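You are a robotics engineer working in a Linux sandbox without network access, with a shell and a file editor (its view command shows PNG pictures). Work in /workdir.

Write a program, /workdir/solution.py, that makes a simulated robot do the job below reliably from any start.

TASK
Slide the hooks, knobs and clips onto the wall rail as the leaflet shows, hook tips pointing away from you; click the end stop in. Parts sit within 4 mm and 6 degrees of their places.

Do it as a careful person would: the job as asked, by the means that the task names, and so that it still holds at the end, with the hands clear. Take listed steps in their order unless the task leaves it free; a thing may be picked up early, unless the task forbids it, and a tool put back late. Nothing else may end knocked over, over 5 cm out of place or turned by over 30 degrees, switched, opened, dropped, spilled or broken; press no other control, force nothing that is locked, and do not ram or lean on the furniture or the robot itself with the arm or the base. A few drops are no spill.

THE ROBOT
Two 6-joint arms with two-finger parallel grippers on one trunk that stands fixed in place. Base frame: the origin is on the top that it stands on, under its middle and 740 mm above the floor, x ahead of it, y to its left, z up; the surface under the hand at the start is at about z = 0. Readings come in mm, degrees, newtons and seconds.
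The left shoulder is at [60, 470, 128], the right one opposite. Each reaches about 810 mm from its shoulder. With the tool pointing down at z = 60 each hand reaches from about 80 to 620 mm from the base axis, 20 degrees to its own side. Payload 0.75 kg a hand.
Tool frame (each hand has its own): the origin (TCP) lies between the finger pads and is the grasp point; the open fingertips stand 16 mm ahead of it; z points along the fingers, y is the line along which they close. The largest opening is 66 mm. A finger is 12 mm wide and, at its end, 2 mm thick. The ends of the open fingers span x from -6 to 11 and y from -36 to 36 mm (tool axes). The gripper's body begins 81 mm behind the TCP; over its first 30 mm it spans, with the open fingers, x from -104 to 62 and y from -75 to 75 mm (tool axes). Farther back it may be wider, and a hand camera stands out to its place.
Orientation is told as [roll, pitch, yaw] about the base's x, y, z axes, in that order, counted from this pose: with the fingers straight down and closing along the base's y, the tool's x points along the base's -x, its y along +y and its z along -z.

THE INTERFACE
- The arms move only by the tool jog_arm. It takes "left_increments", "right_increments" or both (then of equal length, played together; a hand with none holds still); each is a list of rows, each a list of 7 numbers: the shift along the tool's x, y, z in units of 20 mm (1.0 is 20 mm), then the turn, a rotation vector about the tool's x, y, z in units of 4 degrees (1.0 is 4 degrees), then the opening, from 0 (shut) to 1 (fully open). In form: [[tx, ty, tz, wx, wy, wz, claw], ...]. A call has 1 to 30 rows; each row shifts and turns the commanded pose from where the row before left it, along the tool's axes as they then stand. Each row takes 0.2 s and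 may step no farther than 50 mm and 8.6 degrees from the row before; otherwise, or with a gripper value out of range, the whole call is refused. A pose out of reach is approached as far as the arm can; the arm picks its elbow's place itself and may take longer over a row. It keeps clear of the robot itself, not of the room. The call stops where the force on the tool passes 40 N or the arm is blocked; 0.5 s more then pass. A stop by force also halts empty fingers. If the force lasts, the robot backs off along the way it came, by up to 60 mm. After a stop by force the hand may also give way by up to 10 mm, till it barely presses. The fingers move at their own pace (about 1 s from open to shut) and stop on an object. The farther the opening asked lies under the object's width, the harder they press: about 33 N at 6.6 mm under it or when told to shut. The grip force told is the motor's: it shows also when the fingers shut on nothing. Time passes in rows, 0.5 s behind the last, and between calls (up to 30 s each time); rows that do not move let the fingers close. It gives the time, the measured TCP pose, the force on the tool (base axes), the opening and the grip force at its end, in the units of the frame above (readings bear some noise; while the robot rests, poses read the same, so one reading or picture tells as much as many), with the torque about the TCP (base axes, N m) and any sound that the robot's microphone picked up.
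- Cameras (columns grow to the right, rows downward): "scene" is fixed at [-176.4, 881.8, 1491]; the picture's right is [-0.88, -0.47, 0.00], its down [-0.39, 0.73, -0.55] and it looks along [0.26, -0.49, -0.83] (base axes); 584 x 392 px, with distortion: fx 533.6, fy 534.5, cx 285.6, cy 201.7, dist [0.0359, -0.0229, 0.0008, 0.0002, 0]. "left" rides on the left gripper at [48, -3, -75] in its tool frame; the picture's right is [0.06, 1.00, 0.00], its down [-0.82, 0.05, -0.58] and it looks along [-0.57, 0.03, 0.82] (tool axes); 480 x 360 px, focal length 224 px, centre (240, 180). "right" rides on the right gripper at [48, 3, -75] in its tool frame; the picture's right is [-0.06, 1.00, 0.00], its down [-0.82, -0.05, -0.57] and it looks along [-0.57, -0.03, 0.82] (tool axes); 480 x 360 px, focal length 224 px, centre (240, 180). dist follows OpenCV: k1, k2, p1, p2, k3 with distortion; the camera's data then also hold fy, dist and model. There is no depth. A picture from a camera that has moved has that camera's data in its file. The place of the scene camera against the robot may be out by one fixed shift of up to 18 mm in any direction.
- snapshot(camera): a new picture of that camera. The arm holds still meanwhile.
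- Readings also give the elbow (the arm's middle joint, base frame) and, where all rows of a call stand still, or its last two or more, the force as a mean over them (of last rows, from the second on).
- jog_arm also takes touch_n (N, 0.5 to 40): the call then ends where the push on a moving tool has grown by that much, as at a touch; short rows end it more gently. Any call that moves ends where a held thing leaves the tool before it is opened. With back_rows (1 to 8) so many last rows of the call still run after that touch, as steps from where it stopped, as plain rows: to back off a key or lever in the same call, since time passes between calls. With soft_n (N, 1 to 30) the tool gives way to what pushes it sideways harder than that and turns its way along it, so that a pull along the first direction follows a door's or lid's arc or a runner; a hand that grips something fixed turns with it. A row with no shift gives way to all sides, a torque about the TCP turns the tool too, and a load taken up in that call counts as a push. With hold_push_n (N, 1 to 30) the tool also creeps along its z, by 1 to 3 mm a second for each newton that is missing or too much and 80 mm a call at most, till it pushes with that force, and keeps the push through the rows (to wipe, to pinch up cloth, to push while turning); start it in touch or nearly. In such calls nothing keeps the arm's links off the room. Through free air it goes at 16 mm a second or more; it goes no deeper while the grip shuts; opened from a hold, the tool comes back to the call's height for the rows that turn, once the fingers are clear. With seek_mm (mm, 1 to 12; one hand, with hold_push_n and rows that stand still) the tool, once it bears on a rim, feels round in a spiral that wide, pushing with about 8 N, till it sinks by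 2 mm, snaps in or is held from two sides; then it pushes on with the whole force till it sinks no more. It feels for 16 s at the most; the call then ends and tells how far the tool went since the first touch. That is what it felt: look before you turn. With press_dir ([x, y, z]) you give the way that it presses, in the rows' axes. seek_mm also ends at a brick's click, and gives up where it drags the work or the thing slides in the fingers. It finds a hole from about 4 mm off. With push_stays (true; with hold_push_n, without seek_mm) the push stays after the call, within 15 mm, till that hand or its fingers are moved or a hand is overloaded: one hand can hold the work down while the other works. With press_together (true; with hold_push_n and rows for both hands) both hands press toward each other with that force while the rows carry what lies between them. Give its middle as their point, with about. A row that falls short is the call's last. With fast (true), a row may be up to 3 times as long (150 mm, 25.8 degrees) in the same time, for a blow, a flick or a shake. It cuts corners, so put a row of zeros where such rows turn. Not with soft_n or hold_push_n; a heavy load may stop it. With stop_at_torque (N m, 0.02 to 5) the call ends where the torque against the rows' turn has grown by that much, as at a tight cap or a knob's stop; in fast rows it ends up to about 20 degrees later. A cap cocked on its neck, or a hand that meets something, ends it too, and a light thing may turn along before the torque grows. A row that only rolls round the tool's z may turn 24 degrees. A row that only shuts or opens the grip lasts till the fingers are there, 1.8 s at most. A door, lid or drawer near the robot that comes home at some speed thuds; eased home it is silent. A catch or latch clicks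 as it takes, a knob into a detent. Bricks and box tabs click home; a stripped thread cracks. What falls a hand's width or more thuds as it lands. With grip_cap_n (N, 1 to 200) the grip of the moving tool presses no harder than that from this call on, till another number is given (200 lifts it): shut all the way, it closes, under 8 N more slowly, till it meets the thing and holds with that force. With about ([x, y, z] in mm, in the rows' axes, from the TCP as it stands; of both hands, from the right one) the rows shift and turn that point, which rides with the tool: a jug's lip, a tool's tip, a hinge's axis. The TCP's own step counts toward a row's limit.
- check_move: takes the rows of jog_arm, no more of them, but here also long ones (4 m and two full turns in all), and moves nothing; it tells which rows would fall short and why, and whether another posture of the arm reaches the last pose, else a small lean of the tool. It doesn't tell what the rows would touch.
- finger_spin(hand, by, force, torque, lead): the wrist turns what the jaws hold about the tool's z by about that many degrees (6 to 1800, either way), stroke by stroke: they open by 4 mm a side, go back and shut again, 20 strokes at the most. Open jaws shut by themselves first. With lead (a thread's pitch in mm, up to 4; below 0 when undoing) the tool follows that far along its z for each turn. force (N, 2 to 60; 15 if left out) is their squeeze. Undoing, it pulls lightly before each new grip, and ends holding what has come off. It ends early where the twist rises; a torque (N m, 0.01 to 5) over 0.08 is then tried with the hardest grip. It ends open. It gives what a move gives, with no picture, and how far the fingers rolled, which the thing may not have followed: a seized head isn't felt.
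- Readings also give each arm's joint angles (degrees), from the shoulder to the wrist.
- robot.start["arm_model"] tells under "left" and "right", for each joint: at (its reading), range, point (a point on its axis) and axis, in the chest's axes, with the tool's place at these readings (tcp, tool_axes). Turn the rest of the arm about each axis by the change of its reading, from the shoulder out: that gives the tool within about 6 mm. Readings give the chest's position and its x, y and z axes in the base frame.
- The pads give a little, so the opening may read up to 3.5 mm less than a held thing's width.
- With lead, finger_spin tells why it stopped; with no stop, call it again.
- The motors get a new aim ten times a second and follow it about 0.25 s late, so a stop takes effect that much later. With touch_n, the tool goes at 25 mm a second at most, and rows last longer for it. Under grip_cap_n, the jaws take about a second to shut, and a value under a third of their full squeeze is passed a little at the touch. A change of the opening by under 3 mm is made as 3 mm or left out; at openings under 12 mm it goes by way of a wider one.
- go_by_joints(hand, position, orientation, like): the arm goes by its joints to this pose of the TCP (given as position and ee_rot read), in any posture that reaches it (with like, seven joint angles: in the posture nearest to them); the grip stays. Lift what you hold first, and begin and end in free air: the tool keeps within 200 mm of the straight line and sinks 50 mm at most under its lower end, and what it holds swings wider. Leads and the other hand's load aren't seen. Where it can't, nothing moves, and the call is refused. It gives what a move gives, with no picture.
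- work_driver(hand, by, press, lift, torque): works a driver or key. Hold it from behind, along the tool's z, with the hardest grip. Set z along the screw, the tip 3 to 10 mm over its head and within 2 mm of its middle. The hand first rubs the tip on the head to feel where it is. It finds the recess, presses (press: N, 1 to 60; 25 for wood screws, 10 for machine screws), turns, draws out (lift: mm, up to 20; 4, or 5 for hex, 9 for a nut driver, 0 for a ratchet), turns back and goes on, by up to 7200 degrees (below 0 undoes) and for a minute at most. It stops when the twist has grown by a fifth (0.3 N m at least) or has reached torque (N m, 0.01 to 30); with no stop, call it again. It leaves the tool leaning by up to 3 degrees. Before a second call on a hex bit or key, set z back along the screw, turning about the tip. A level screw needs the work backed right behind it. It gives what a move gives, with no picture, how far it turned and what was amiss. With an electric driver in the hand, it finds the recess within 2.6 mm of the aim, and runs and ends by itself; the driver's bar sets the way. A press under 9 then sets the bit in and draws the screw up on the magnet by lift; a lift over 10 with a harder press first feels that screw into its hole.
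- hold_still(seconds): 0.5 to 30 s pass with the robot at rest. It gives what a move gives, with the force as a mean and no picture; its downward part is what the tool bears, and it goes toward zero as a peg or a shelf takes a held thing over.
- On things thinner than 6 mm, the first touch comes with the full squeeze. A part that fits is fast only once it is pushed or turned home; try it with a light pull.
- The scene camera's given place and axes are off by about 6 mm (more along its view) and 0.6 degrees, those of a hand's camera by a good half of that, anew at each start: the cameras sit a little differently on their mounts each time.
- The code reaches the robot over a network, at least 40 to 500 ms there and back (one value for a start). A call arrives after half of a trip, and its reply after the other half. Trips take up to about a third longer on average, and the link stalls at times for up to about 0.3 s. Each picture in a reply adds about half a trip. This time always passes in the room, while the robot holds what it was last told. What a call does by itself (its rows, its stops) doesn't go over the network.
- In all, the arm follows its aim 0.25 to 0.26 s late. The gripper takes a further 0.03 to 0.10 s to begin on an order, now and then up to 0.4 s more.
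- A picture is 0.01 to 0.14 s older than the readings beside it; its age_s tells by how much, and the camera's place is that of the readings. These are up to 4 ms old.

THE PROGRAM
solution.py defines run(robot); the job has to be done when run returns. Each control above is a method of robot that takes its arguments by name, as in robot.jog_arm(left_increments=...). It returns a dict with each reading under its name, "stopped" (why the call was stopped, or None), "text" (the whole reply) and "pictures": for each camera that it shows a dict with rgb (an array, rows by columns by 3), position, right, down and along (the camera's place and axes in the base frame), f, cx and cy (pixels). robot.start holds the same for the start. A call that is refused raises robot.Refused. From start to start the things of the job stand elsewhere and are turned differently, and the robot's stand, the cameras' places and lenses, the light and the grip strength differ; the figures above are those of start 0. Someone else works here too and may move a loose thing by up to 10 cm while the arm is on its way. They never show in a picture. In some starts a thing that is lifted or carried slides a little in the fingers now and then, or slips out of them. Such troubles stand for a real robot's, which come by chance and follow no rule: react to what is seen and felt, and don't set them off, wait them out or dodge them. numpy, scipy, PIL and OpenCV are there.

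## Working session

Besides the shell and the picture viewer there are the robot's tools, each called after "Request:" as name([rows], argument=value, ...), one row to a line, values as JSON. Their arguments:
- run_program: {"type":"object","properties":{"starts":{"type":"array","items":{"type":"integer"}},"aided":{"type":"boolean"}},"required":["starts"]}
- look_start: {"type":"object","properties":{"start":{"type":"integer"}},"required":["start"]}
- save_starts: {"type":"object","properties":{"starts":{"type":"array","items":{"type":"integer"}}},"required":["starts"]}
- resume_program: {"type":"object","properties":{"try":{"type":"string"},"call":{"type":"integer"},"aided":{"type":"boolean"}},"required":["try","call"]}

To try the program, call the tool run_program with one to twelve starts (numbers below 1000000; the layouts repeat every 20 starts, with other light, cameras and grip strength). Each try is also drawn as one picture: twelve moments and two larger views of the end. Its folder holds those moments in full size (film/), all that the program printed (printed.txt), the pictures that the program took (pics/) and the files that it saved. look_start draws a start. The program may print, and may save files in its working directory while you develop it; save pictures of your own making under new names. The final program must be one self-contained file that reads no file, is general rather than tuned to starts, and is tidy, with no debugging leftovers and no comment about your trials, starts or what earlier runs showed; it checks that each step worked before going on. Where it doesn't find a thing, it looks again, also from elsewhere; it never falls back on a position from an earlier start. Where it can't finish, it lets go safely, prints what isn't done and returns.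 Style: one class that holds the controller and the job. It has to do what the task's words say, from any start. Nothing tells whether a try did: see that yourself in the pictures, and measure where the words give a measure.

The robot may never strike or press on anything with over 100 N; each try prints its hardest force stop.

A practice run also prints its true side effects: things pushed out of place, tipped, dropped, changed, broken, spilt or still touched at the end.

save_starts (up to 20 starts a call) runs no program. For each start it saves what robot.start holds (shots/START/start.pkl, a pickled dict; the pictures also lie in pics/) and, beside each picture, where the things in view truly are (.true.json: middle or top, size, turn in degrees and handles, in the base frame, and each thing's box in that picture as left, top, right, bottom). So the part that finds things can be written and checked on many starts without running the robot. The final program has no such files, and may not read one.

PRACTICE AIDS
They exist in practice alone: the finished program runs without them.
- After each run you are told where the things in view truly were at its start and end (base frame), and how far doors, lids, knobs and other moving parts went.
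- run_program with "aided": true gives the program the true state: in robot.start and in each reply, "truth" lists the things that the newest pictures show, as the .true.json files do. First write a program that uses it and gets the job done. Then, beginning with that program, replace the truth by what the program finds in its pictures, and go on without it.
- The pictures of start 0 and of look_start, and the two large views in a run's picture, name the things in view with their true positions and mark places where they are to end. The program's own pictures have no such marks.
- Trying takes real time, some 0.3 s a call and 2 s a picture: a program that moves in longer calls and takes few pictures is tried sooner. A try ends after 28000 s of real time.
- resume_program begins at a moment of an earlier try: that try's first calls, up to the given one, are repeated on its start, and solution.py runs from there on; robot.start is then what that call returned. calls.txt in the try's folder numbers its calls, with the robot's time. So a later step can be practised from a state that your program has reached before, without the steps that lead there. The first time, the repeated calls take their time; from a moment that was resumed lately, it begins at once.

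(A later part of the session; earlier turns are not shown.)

```bash
cd /workdir; sed -n 440,502p runs/017_start5/printed.txt | cut -c1-215 | grep -v "TRUE ('sliding hook\|TRUE ('broom"; echo; sed -n 1150,1180p runs/017_start4/printed.txt | cut -c1-260 | grep LOOK
```

```text
[ 252  338.4]   SLIDE left 241.0
[ 253  340.9]        TRUE ('sliding knob', 376, 49, 52, -89, 5)
[ 253  340.9]        TRUE ('wall rail', 373, 162, 39, -88, 6)
[ 253  340.9]     move left [ 2.1 96.6  5.6] err [-0.6 -1.7  3.6] [0.3 0.4 0.6] F [1.7, -6.2, 3.1] lag [ 0.1 -1.4  0.6  0.4 -0.1 -0.5]
[ 254  340.9]     LOOK 100 left 0.10s shift [-0.2  0.8 -0.3  0.1  0.   0.2] jig 0.49 rail 0.48/111 [4.3 2.3 1.2] J [ 2.5 -8.9 -0. ] fing 0.00
[ 254  340.9]          held knob 0.33 rail-rel [ 0.  93.9  4.  -0.  -0.   0. ] tips in part [-1.6 -1.   5.5] op 29.7
[ 255  343.5]        TRUE ('sliding knob', 374, 83, 53, -89, 5)
[ 255  343.5]        TRUE ('wall rail', 372, 196, 40, -88, 6)
[ 255  343.5]     move left [ -0.  130.    6.5] err [-1.2 -0.4  4.3] [0.3 0.5 0.3] F [1.8, -4.0, 2.9] lag [ 0.1 -1.4  0.5  0.4 -0.1 -0.5]
[ 256  343.5]     LOOK 101 left 0.10s shift [ 0.7 -1.5 -0.2 -0.1 -0.2 -0.4] jig 0.65 rail 0.49/97 [4.3 2.3 1.1] J [ 2.5 -8.7 -0. ] fing 0.00
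[ 256  343.5]          held knob 0.07 rail-rel [ -0.  128.1   4.    0.    0.   -0. ] tips in part [-1.6 -1.4  7.1] op 29.7
[ 257  346.1]        TRUE ('sliding knob', 373, 118, 53, -89, 5)
[ 257  346.1]        TRUE ('wall rail', 373, 230, 40, -89, 5)
[ 257  346.1]     move left [ -0.4 163.9   8.1] err [-0.6  0.   2.3] [0.4 0.1 0. ] F [2.9, -3.7, 2.3] lag [ 0.1 -1.3  0.5  0.3 -0.  -0.5]
[ 258  346.1]     LOOK 102 left 0.11s shift [ 0.1 -0.2 -0.1 -0.  -0.  -0.1] jig 0.66 rail 0.57/89 [3.4 2.3 1.3] J [ 2.4 -8.6 -0. ] fing 0.00
[ 258  346.1]          held knob 0.25 rail-rel [ -0.  164.5   4.   -0.    0.   -0. ] tips in part [-0.5 -2.9  6.5] op 29.7
[ 259  348.6]        TRUE ('sliding knob', 372, 153, 54, -90, 6)
[ 259  348.6]        TRUE ('wall rail', 373, 264, 42, -89, 6)
[ 259  348.6]     move left [ -1.6 198.9   7.5] err [-0.1 -0.5  4.1] [0.5 0.3 0.4] F [3.0, -3.7, 0.9] lag [ 0.1 -1.3  0.5  0.3 -0.  -0.4]
[ 260  348.6]     LOOK 103 left 0.12s shift [-0.2  0.4  0.2  0.1 -0.1  0.2] jig 0.52 rail 0.83/64 [3.2 2.3 1.3] J [ 2.4 -8.5 -0. ] fing 0.00
[ 260  348.6]          held knob 0.29 rail-rel [  0.  198.9   4.    0.    0.   -0. ] tips in part [-0.9 -2.6  7.3] op 29.7
[ 261  351.2]        TRUE ('sliding knob', 371, 187, 55, -90, 6)
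[ 261  351.2]        TRUE ('wall rail', 371, 294, 44, -89, 7)
[ 261  351.2]     move left [ -2.9 232.6   8.3] err [ 0.1 -0.2  4.3] [ 0.6  0.5 -0.2] F [3.8, -4.3, 2.0] lag [ 0.1 -1.3  0.4  0.3 -0.  -0.4]
[ 262  351.2]     LOOK 104 left 0.12s shift [ 0.6 -0.  -0.4 -0.   0.1  0.1] jig 0.62 rail 0.52/60 [3.3 2.3 1.3] J [ 2.4 -8.4 -0.1] fing 0.00
[ 262  351.2]          held knob 0.25 rail-rel [  0.  232.6   4.    0.    0.   -0. ] tips in part [-0.9 -2.9  9.1] op 29.4
[ 263  353.6]        TRUE ('sliding knob', 370, 195, 56, -90, 6)
[ 263  353.6]        TRUE ('wall rail', 370, 303, 45, -88, 7)
[ 263  353.6]     move left [ -3.  241.2  10.1] err [-0.3 -0.8  3.8] [ 0.5  0.4 -0.1] F [3.5, -3.7, 1.5] lag [ 0.1 -1.3  0.4  0.3 -0.  -0.4]
[ 264  353.6]     LOOK 105 left 0.12s shift [-0.3 -0.1 -0.1 -0.1  0.1  0. ] jig 0.72 rail 0.53/62 [3.4 2.3 1.4] J [ 2.4 -8.4 -0.1] fing 0.00
[ 264  353.6]          held knob 0.23 rail-rel [ -0.  241.4   4.    0.   -0.    0. ] tips in part [-0.9 -2.9 10. ] op 29.4
[ 264  353.6]     RELEASE left
[ 266  357.0]          TRUE ('sliding knob', 383, 195, 59, -83, 1)
[ 266  357.0]          TRUE ('wall rail', 369, 301, 43, -82, 1)
[ 267  359.2]        TRUE ('sliding knob', 380, 199, 68, -85, 4)
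[ 267  359.2]        TRUE ('wall rail', 369, 303, 43, -84, 4)
[ 267  359.2]     move left [ -3.2 240.8  76. ] err [-3.5  2.5 -0.2] [-0.1  0.   0.1] F [-0.5, 0.3, -3.0] lag [ 0.1 -0.6 -0.6  0.2  0.3 -0.3]
[ 268  359.2]     LOOK 106 left 0.50s shift [ 0.1 -0.1 -1.5  0.2  0.3 -0.1] jig 0.70 rail 0.02/43 [3.4 2.3 1.4] J [ 2.5 -8.4 -0.1] fing 1.00 | knob 0.05/1.00 [ -2.5 243.3   1.4]
[ 268  359.2] ADVANCE knob
[ 268  359.2] ADVANCE hook
[ 268  359.2]   PICK right hook 
[ 268  359.2]     PARK left
[ 269  362.8]       move left [-32.8 415.6 200.1] err [-3.6  1.6  1.9] [ 0.4  0.4 -0.1] F [0.5, -0.7, -2.1] lag [ 0.3  0.1 -0.7  0.   0.3 -0.1]
[ 270  365.8]     move right [-85.8 -72.9  80.9] err [-0.4 -1.2  2.9] [ 0.1  0.  -0.3] F [-1.9, -2.3, -0.9] lag [ 0.1  0.3 -0.4 -0.1 -0.2  0.5]
[ 271  365.8]     LOOK FAILED 107 0.0 65
Trying again: the rail isn't where it was
[ 271  365.8] LET_GO left

[ 782 1217.8]     LOOK 307 left 0.15s shift [ 0.   0.   0.2 -0.   0.2  0.1] jig 0.72 rail 0.84/55 [0.4 1.8 0.3] J [ 6.1  7.1 -0.3] fing 0.00 | hook 0.89/0.68 [ -0.4 132.3   0.3]
[ 786 1224.3]     LOOK 308 left 0.20s shift [ 0.7  0.4 -1.1  0.3 -0.1 -0. ] jig 0.71 rail 1.00/35 [0.3 1.8 0.3] J [ 6.1  7.3 -0.3] fing 1.00 | hook 0.89/0.87 [ -0.5 132.2   0.3] | knob 1.00/1.00 [-0.3 99.9  0.3]
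[ 788 1226.8]     LOOK 309 left 0.21s shift [-0.  -0.1  0.  -0.1  0.  -0.1] jig 0.64 rail 1.00/35 [0.2 1.8 0.3] J [ 6.2  7.4 -0.3] fing 1.00 | hook 0.84/0.87 [ -0.5 132.4   0.3] | knob 1.00/1.00 [ -0.3 100.    0.3]
[ 790 1229.5]     LOOK 310 left 0.20s shift [-0.4  0.1  0.6  0.1 -0.  -0. ] jig 0.67 rail 0.97/39 [0.3 1.8 0.3] J [ 6.2  7.4 -0.3] fing 1.00 | hook 0.93/0.85 [ -0.4 132.2   0.3] | knob 1.00/1.00 [ -0.2 100.1   0.3]
[ 792 1232.5]     LOOK 311 left 0.18s shift [-0.3  0.2  0.8  0.1  0.   0.1] jig 0.62 rail 0.94/47 [0.3 1.8 0.3] J [ 6.2  7.2 -0.3] fing 0.94 | hook 0.98/0.81 [ -0.3 132.1   0.3] | knob 0.95/1.00 [ -0.2 100.    0.3]
[ 794 1235.2]     LOOK 312 left 0.16s shift [0.2 0.  0.1 0.1 0.  0. ] jig 0.82 rail 0.89/55 [0.3 1.8 0.2] J [ 6.2  7.2 -0.3] fing 0.88 | hook 0.95/0.76 [ -0.3 132.4   0.2] | knob 0.94/1.00 [-0.1 99.7  0.2]
[ 798 1240.8]     LOOK 313 left 0.15s shift [0.1 0.2 0.5 0.  0.1 0.1] jig 0.53 rail 0.51/55 [0.3 1.8 0.2] J [ 6.3  7.2 -0.3] fing 0.00 | hook 0.98/0.71 [ -0.2 133.1   0.2]
[ 800 1243.8]     LOOK 314 left 0.14s shift [-0.1 -0.   0.8 -0.4 -0.1 -0.1] jig 0.68 rail 0.47/62 [0.2 1.8 0.2] J [ 6.3  7.2 -0.3] fing 0.00 | hook 0.86/0.74 [ -0.4 132.9   0.2]
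[ 804 1250.2]     LOOK 315 left 0.20s shift [ 0.6  0.4 -2.2  0.5  0.2  0. ] jig 0.69 rail 0.93/41 [0.1 1.8 0.2] J [ 6.3  7.3 -0.3] fing 1.00 | hook 0.89/0.81 [ -0.4 132.5   0.2] | knob 0.98/1.00 [ -0.3 100.    0.2]
```

```bash
cd /workdir; sed -n '405,425p;765,850p' runs/017_start3/printed.txt | cut -c1-200
```

```text
[ 239  295.7]     move right [ 0.2 60.6  6.1] err [ 0.9 -1.9  2.9] [0.3 0.  0.2] F [-4.0, -5.8, 5.1] lag [ 0.1 -0.2  0.  -0.2 -0.   0.4]
[ 240  295.7]     LOOK 99 right 0.09s shift [-0.9  0.6  0.2  0.1 -0.   0.2] jig 0.65 rail 0.91/121 [0.2 0.4 0.1] J [  6.6 -34.2  -5.4] fing 0.00
[ 240  295.7]          held knob 0.57 rail-rel [ 0.1 57.1  4.4 -0.5 -0.2 -0.7] tips in part [0.4 2.  4.5] op 29.2
[ 241  295.7]        FIND_IN_HAND True 0.66 [ 0.7 55.4  5.1 -2.3 -0.5 -0.5] [0.2 3.  4.4]
[ 241  295.7]   SLIDE right 241.0
[ 242  298.6]        TRUE ('broom clip', 457, 280, 48, -90, 0)
[ 242  298.6]        TRUE ('sliding hook', 296, -211, 47, -90, 0)
[ 242  298.6]        TRUE ('sliding knob', 312, 354, 43, -90, 0)
[ 242  298.6]        TRUE ('sliding hook', 379, 136, 52, -90, 0)
[ 242  298.6]        TRUE ('broom clip', 377, 174, 53, -90, 0)
[ 242  298.6]        TRUE ('sliding hook', 340, -231, 47, -121, 0)
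[ 242  298.6]        TRUE ('sliding knob', 377, -57, 48, -90, 1)
[ 242  298.6]        TRUE ('sliding hook', 459, 355, 47, -90, 0)
[ 242  298.6]        TRUE ('end stop', 479, -247, 30, -90, 0)
[ 242  298.6]        TRUE ('hook rail jig board', 378, 34, 17, -90, 0)
[ 242  298.6]        TRUE ('wall rail', 378, 35, 31, -90, 0)
[ 242  298.6]     move right [ 0.2 93.8  5.4] err [ 2.2 -4.   3.2] [0.4 0.3 0.4] F [-2.0, -3.3, 3.5] lag [ 0.1 -0.2  0.  -0.3 -0.   0.4]
[ 243  298.6]     LOOK 101 right 0.11s shift [ 5.1  2.8 -0.4  0.   0.1 -0. ] jig 0.49 rail 0.87/86 [0.2 0.4 0.1] J [  7.  -32.3  -5.5] fing 0.00
[ 243  298.6]          held knob 0.67 rail-rel [-0.  80.9  4.   0.   0.  -0. ] tips in part [-0.4  3.3  4.2] op 29.2
[ 243  298.6]     RELEASE right
[ 246  303.6]     move right [-0.2 84.2 76. ] err [ 1.3 -1.3 -4.9] [-0.1  0.9  0.3] F [0.3, -0.7, -1.7] lag [ 0.2 -0.9  0.4  0.2 -0.4  0. ]
[ 458  561.2]   SLIDE left 171.0
[ 459  563.6]        TRUE ('broom clip', 378, 35, 53, -90, 0)
[ 459  563.6]     move left [ -0.  172.3   6.8] err [-0.1 -2.9  3.1] [ 0.1  0.1 -0. ] F [3.2, -6.2, 1.4] lag [-0.1 -0.8  0.3  0.2 -0.1 -0.1]
[ 460  563.6]     LOOK 188 left 0.13s shift [ 0.1 -0.3 -0.2 -0.   0.1 -0.1] jig 0.79 rail 0.96/45 [0.6 0.7 0.1] J [ 11.3 -25.3  -5.3] fing 0.00 | hook 0.82/0.54 [  0.2 208.7   0.1]
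[ 460  563.6]          held clip 0.67 rail-rel [  0.  168.9   4.    0.   -0.    0. ] tips in part [-0.1 -0.3  6. ] op 29.2
[ 460  563.6]     RELEASE left
[ 463  568.7]     move left [  0.2 169.1  76. ] err [-0.2 -0.2 -3.8] [-0.2 -0.2  0. ] F [0.2, 1.3, -1.8] lag [-0.1 -1.1  0.2  0.1  0.1 -0. ]
[ 464  568.7]     LOOK 189 left 0.15s shift [ 0.6 -0.5 -0.8  0.  -0.1  0.1] jig 0.65 rail 1.00/34 [0.5 0.6 0.1] J [ 11.2 -25.1  -5.3] fing 0.99 | clip 0.87/1.00 [  0.2 169.8   0.1] | hook 0.98/0.62 [ 
[ 464  568.7] ADVANCE clip
[ 464  568.7] ADVANCE hook
[ 464  568.7]   PICK right hook 
[ 464  568.7]     PARK left
[ 465  572.4]       move left [-45.1 509.3 197.5] err [-2.1  0.4  1.2] [0.7 0.6 0. ] F [3.2, -1.1, 0.0] lag [ 0.1  0.3 -0.5 -0.3  0.5  0.3]
[ 466  575.0]     move right [-39.5 -92.5  80.9] err [0.4 0.2 3.6] [-0.1 -0.4 -0.1] F [1.4, 0.0, 1.4] lag [ 0.4  0.2 -0.2 -0.3 -0.1  0.7]
[ 467  575.0]     LOOK 190 right 0.13s shift [-0.1  1.3  0.3  0.1  0.1 -0.1] jig 0.79 rail 0.74/66 [0.8 0.9 0.2] J [ 11.4 -25.2  -5.2] fing 0.88 | hook 0.96/1.00 [-85.3 -75.3   0. ] | hook 0.96/1.00 [
[ 468  577.1]     move right [-39.5 -92.3  59.9] err [-0.4  0.9 -0.5] [-0.3  0.   0.2] F [0.0, 0.7, 1.3] lag [ 0.3  0.  -0.1 -0.6 -0.1  0.7]
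[ 469  577.1]     LOOK 191 right 0.12s shift [-0.1  0.1 -0.   0.1 -0.1 -0. ] jig 0.81 rail 0.78/65 [1.  1.  0.2] J [ 11.4 -25.1  -5.2] fing 0.93 | hook 0.95/0.96 [-85.5 -75.4  -0.1] | hook 0.97/1.00 [
[ 470  579.1]        TRUE ('sliding hook', 304, -210, 50, -88, 20)
[ 470  579.1]     move right [-39.7 -92.4  24.9] err [14.   1.1 20. ] [ 1.6 -3.7  1. ] F [8.1, -0.9, 20.7] lag [ 0.3  0.  -0.1 -0.5 -0.1  0.7]
[ 471  579.1]     LOOK 192 right 0.54s shift [ 0.1  0.3 -0.   0.  -0.1  0.1] jig 0.79 rail 0.69/52 [0.9 1.1 0.2] J [ 11.6 -25.1  -5.2] fing 0.84 | hook 0.98/1.00 [-41.2 -94.9 -31.3]
[ 471  579.1]          LOST hook [-84.4 -74.6  -0.1   0.   -0.   -0.5] 0.25/0.88
[ 472  581.8]        TRUE ('sliding hook', 297, -210, 49, -70, 42)
[ 472  581.8]     move right [-40.  -92.7  10. ] err [10.   9.8 23. ] [ 1.  -4.5  1.7] F [5.0, 2.1, 30.8] lag [ 0.3  0.  -0.1 -0.5 -0.1  0.6]
[ 473  581.8]     LOOK 193 right 0.31s shift [-0.4 -0.1 -0.   0.1 -0.  -0. ] jig 0.77 rail 0.78/69 [1.2 1.2 0.2] J [ 11.7 -25.1  -5.2] fing 0.87 | hook 0.98/1.00 [-41.2 -94.7 -31. ]
Trying again: the fingers don't get down beside the hook
[ 473  581.8] LET_GO left
[ 473  581.8] LET_GO right
[ 474  584.2]      TRUE ('sliding hook', 297, -206, 90, -78, 37)
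[ 474  584.2]   move right [-29.7 -82.7  76. ] err [ 0.2 -0.4  1.2] [ 0.2 -0.1  0.2] F [-0.8, 0.2, -2.2] lag [ 0.3  0.2 -0.2 -0.2 -0.1  0.3]
[ 475  584.2]   LOOK 194 right 0.31s shift [-0.3 -0.3  0.2 -0.2  0.2 -0.1] jig 0.82 rail 0.73/56 [1.2 1.5 0.3] J [ 11.8 -25.2  -5.2] fing 0.74 | hook 1.00/0.80 [-40.8 -94.8 -31.1]
[ 475  584.2] ADVANCE hook
[ 475  584.2]   SURVEY right  115
[ 476  587.0]        TRUE ('sliding hook', 321, -112, 132, -49, 40)
[ 476  587.0]     move right [  0.  40. 115.] err [-2.2  0.4  1.4] [-0.  -0.3  0.3] F [-2.7, -3.5, -1.4] lag [ 0.1  0.4 -0.8 -0.3  0.4  0.1]
[ 477  587.0]     LOOK 195 right 0.21s shift [-0.7 -0.7  0.2  0.2 -0.1 -0.2] jig 0.68 rail 1.00/98 [1.1 1.1 0.2] J [ 11.7 -25.4  -5.3] fing 0.85
[ 478  589.4]        TRUE ('sliding hook', 382, -213, 131, -50, 41)
[ 478  589.4]     move right [ 60. -60. 115.] err [-0.  -0.9 -1.2] [-0.7  0.3  0.1] F [3.6, 2.4, 0.4] lag [ 0.3 -0.3 -0.1 -0.3 -0.6  0.2]
[ 479  589.4]     LOOK 196 right 0.28s shift [-0.8 -0.7 -0.5 -0.2 -0.   0. ] jig 0.61 rail 0.70/71 [0.9 1.2 0.2] J [ 11.4 -25.5  -5.3] fing 0.79
[ 480  591.8]        TRUE ('sliding hook', 382, -321, 129, -51, 39)
[ 480  591.8]     move right [  60. -170.  115.] err [ 0.7  0.1 -1.4] [-0.  -0.6  0.1] F [3.0, 1.5, -0.3] lag [ 0.6 -0.3 -0.4 -0.8  0.1  0.8]
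[ 481  591.8]     LOOK 197 right 0.25s shift [-0.1 -0.3 -0.3  0.   0.  -0.1] jig 0.54 rail 0.51/76 [0.8 1.2 0.2] J [ 11.3 -25.4  -5.3] fing 0.85
[ 482  594.1]        TRUE ('sliding hook', 261, -321, 133, -52, 39)
[ 482  594.1]     move right [ -60. -170.  115.] err [ 0.7 -0.2  3.7] [ 0.3 -0.6 -0.2] F [2.0, 0.9, 0.2] lag [ 0.7  0.3 -0.2 -0.8 -0.1  1.1]
[ 483  594.1]     LOOK 198 right 0.08s shift [-0.5  0.8  0.1  0.1 -0.1 -0. ] jig 0.61 rail 0.51/75 [0.9 1.3 0.2] J [ 11.4 -25.5  -5.3] fing 0.75
[ 484  596.3]        TRUE ('sliding hook', 260, -212, 131, -54, 40)
[ 484  596.3]     move right [-60. -60. 115.] err [-0.9 -1.6  0.1] [0.  0.1 0.1] F [-2.0, -0.6, -1.6] lag [ 0.5  0.3 -0.6 -0.4 -0.1  0.6]
[ 485  596.3]     LOOK 199 right 0.10s shift [-0.1  0.3 -0.1 -0.  -0.1  0.1] jig 0.69 rail 0.66/82 [0.9 1.4 0.2] J [ 11.4 -25.4  -5.3] fing 0.86 | hook 1.00/0.42 [-40.8 -94.4 -31.1]
[ 485  596.3]   SURVEY left  115
[ 485  596.3]     PARK right
[ 486  599.0]          TRUE ('sliding hook', 278, -381, 218, -56, 45)
[ 486  599.0]       move right [ -42.  -230.5  199.3] err [-0.3 -0.7  0.6] [ 0.5 -0.6 -0. ] F [-0.2, -0.1, -2.3] lag [ 0.8  0.6 -0.9 -0.7  0.6  0.9]
[ 487  602.0]        TRUE ('sliding hook', 278, -380, 218, -58, 44)
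[ 487  602.0]     move left [-60. 220. 115.] err [0.1 1.3 0.2] [ 0.2  0.1 -0.1] F [-2.7, 3.2, -1.1] lag [ 0.  -0.3 -0.3  0.1  0.3  0. ]
[ 488  602.0]     LOOK 200 left 0.15s shift [-0.3  0.6  0.1  0.1 -0.   0.1] jig 0.77 rail 0.88/52 [0.8 1.4 0.3] J [ 11.4 -25.4  -5.3] fing 0.93
[ 489  604.6]        TRUE ('sliding hook', 278, -379, 219, -60, 44)
[ 489  604.6]     move left [ 60. 220. 115.] err [-1.  -1.1 -0.3] [-0.2 -0.3 -0. ] F [-4.6, 4.4, -1.2] lag [-0.2 -1.   0.9  0.1 -0.6 -0.1]
[ 490  604.6]     LOOK 201 left 0.22s shift [-0.1 -0.6  0.4 -0.2  0.  -0.3] jig 0.59 rail 1.00/3 [0.8 1.3 0.3] J [ 11.1 -25.4  -5.3] fing 0.85
[ 491  607.6]        TRUE ('sliding hook', 277, -378, 220, -63, 44)
[ 491  607.6]     move left [ 60. 380. 115.] err [-1.  -0.7 -1.7] [-0.1  0.   0. ] F [3.1, -3.1, -0.1] lag [-0.2 -0.7 -0.  -0.1  0.1 -0. ]
[ 492  607.6]     LOOK 202 left 0.11s shift [-0.7  0.2 -0.2 -0.1  0.   0.1] jig 0.66 rail 0.61/28 [0.9 0.9 0.2] J [ 11.1 -25.8  -5.3] fing 0.81
[ 493  609.9]     move left [-60. 380. 115.] err [ 0.8 -0.6  3.6] [ 0.4  0.5 -0.1] F [2.8, -2.0, 0.8] lag [-0.  -0.2  0.3 -0.1  0.  -0. ]
[ 494  609.9]     LOOK 203 left 0.10s shift [ 0.4  0.3 -0.5  0.1  0.  -0.1] jig 0.82 rail 1.00/26 [0.9 0.7 0.2] J [ 11.2 -25.8  -5.3] fing 0.98
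[ 494  609.9]   SURVEY right  150
[ 494  609.9]     PARK left
[ 495  612.3]          TRUE ('sliding hook', 277, -377, 220, -66, 44)
[ 495  612.3]       move left [-45.6 510.  197.7] err [-1.6  0.1  1.3] [0.3 0.8 0.1] F [-0.2, -0.6, -2.1] lag [ 0.3  0.2 -0.2 -0.6  0.3  0.4]
[ 496  615.7]        TRUE ('sliding hook', 340, -53, 167, -66, 44)
[ 496  615.7]     move right [ 25.  90. 150.] err [-2.5  2.2 -0.1] [ 0.1  0.3 -0.1] F [-1.9, -2.5, -1.0] lag [-0.1 -0.1 -0.1  0.1 -0.1  0.2]
[ 497  615.7]     LOOK 204 right 0.14s shift [-0.1 -0.2 -0.7  0.1 -0.1 -0.1] jig 0.62 rail 1.00/54 [1.  0.7 0.2] J [ 11.2 -25.6  -5.3] fing 0.84
[ 498  617.9]        TRUE ('sliding hook', 403, -151, 161, -69, 45)
[ 498  617.9]     move right [ 85. -10. 150.] err [ 1.4  1.8 -6.4] [-0.5  0.1  0.5] F [3.6, 3.1, 1.5] lag [ 0.1 -1.   0.1 -0.3 -0.  -0.1]
[ 499  617.9]     LOOK 205 right 0.11s shift [-0.4 -0.6 -0.3 -0.1  0.  -0. ] jig 0.37 rail 0.87/91 [0.7 0.8 0.2] J [ 11.2 -25.6  -5.3] fing 0.83
[ 500  620.2]        TRUE ('sliding hook', 402, -263, 167, -69, 46)
[ 500  620.2]     move right [  85. -120.  150.] err [ 0.2 -1.  -0.7] [-0.5 -0.2 -0.1] F [4.6, 2.4, 1.3] lag [ 0.5 -0.6  0.  -0.6 -0.3  0.7]
[ 501  620.2]     LOOK 206 right 0.25s shift [-1.5  0.1  0.   0.  -0.1 -0.1] jig 0.48 rail 0.52/82 [0.6 0.8 0.2] J [ 11.  -25.7  -5.3] fing 0.68 | stop 0.88/1.00 [ 100.3 -112.8   -0.2]
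[ 501  620.2]          LOST hook [-40.3 -94.4   0.    0.   -0.1 -31. ] 0.43/1.00
[ 502  622.5]        TRUE ('sliding hook', 283, -268, 167, -70, 46)
[ 502  622.5]     move right [ -35. -120.  150.] err [ 1.1 -4.4  1. ] [ 0.2 -0.4 -0.2] F [3.3, 0.8, 1.1] lag [ 1.2  0.3 -0.7 -0.7  0.1  1.6]
[ 503  622.5]     LOOK 207 right 0.09s shift [ 0.2  0.6 -0.4  0.1  0.   0. ] jig 0.65 rail 0.53/89 [0.7 0.8 0.2] J [ 11.1 -25.6  -5.3] fing 0.86 | hook 0.93/1.00 [-40.8 -94.2 -30.8]
[ 503  622.5]          NEW hook [-40.8 -94.2  -0.    0.    0.1 -30.8] 0.93/1.00
[ 504  624.8]        TRUE ('sliding hook', 280, -153, 166, -71, 46)
[ 504  624.8]     move right [-35. -10. 150.] err [-1.7 -0.4 -0.2] [ 0.3 -0.   0.1] F [-2.2, -1.6, -1.9] lag [ 0.5  0.5 -1.1 -0.3  0.5  0.6]
[ 505  624.8]     LOOK 208 right 0.16s shift [ 0.4  0.5 -0.3  0.  -0.1 -0. ] jig 0.72 rail 0.91/97 [0.7 0.8 0.2] J [ 11.2 -25.5  -5.3] fing 0.86
[ 505  624.8]   SURVEY left  150
[ 505  624.8]     PARK right
[ 506  627.6]          TRUE ('sliding hook', 276, -373, 218, -73, 47)
```

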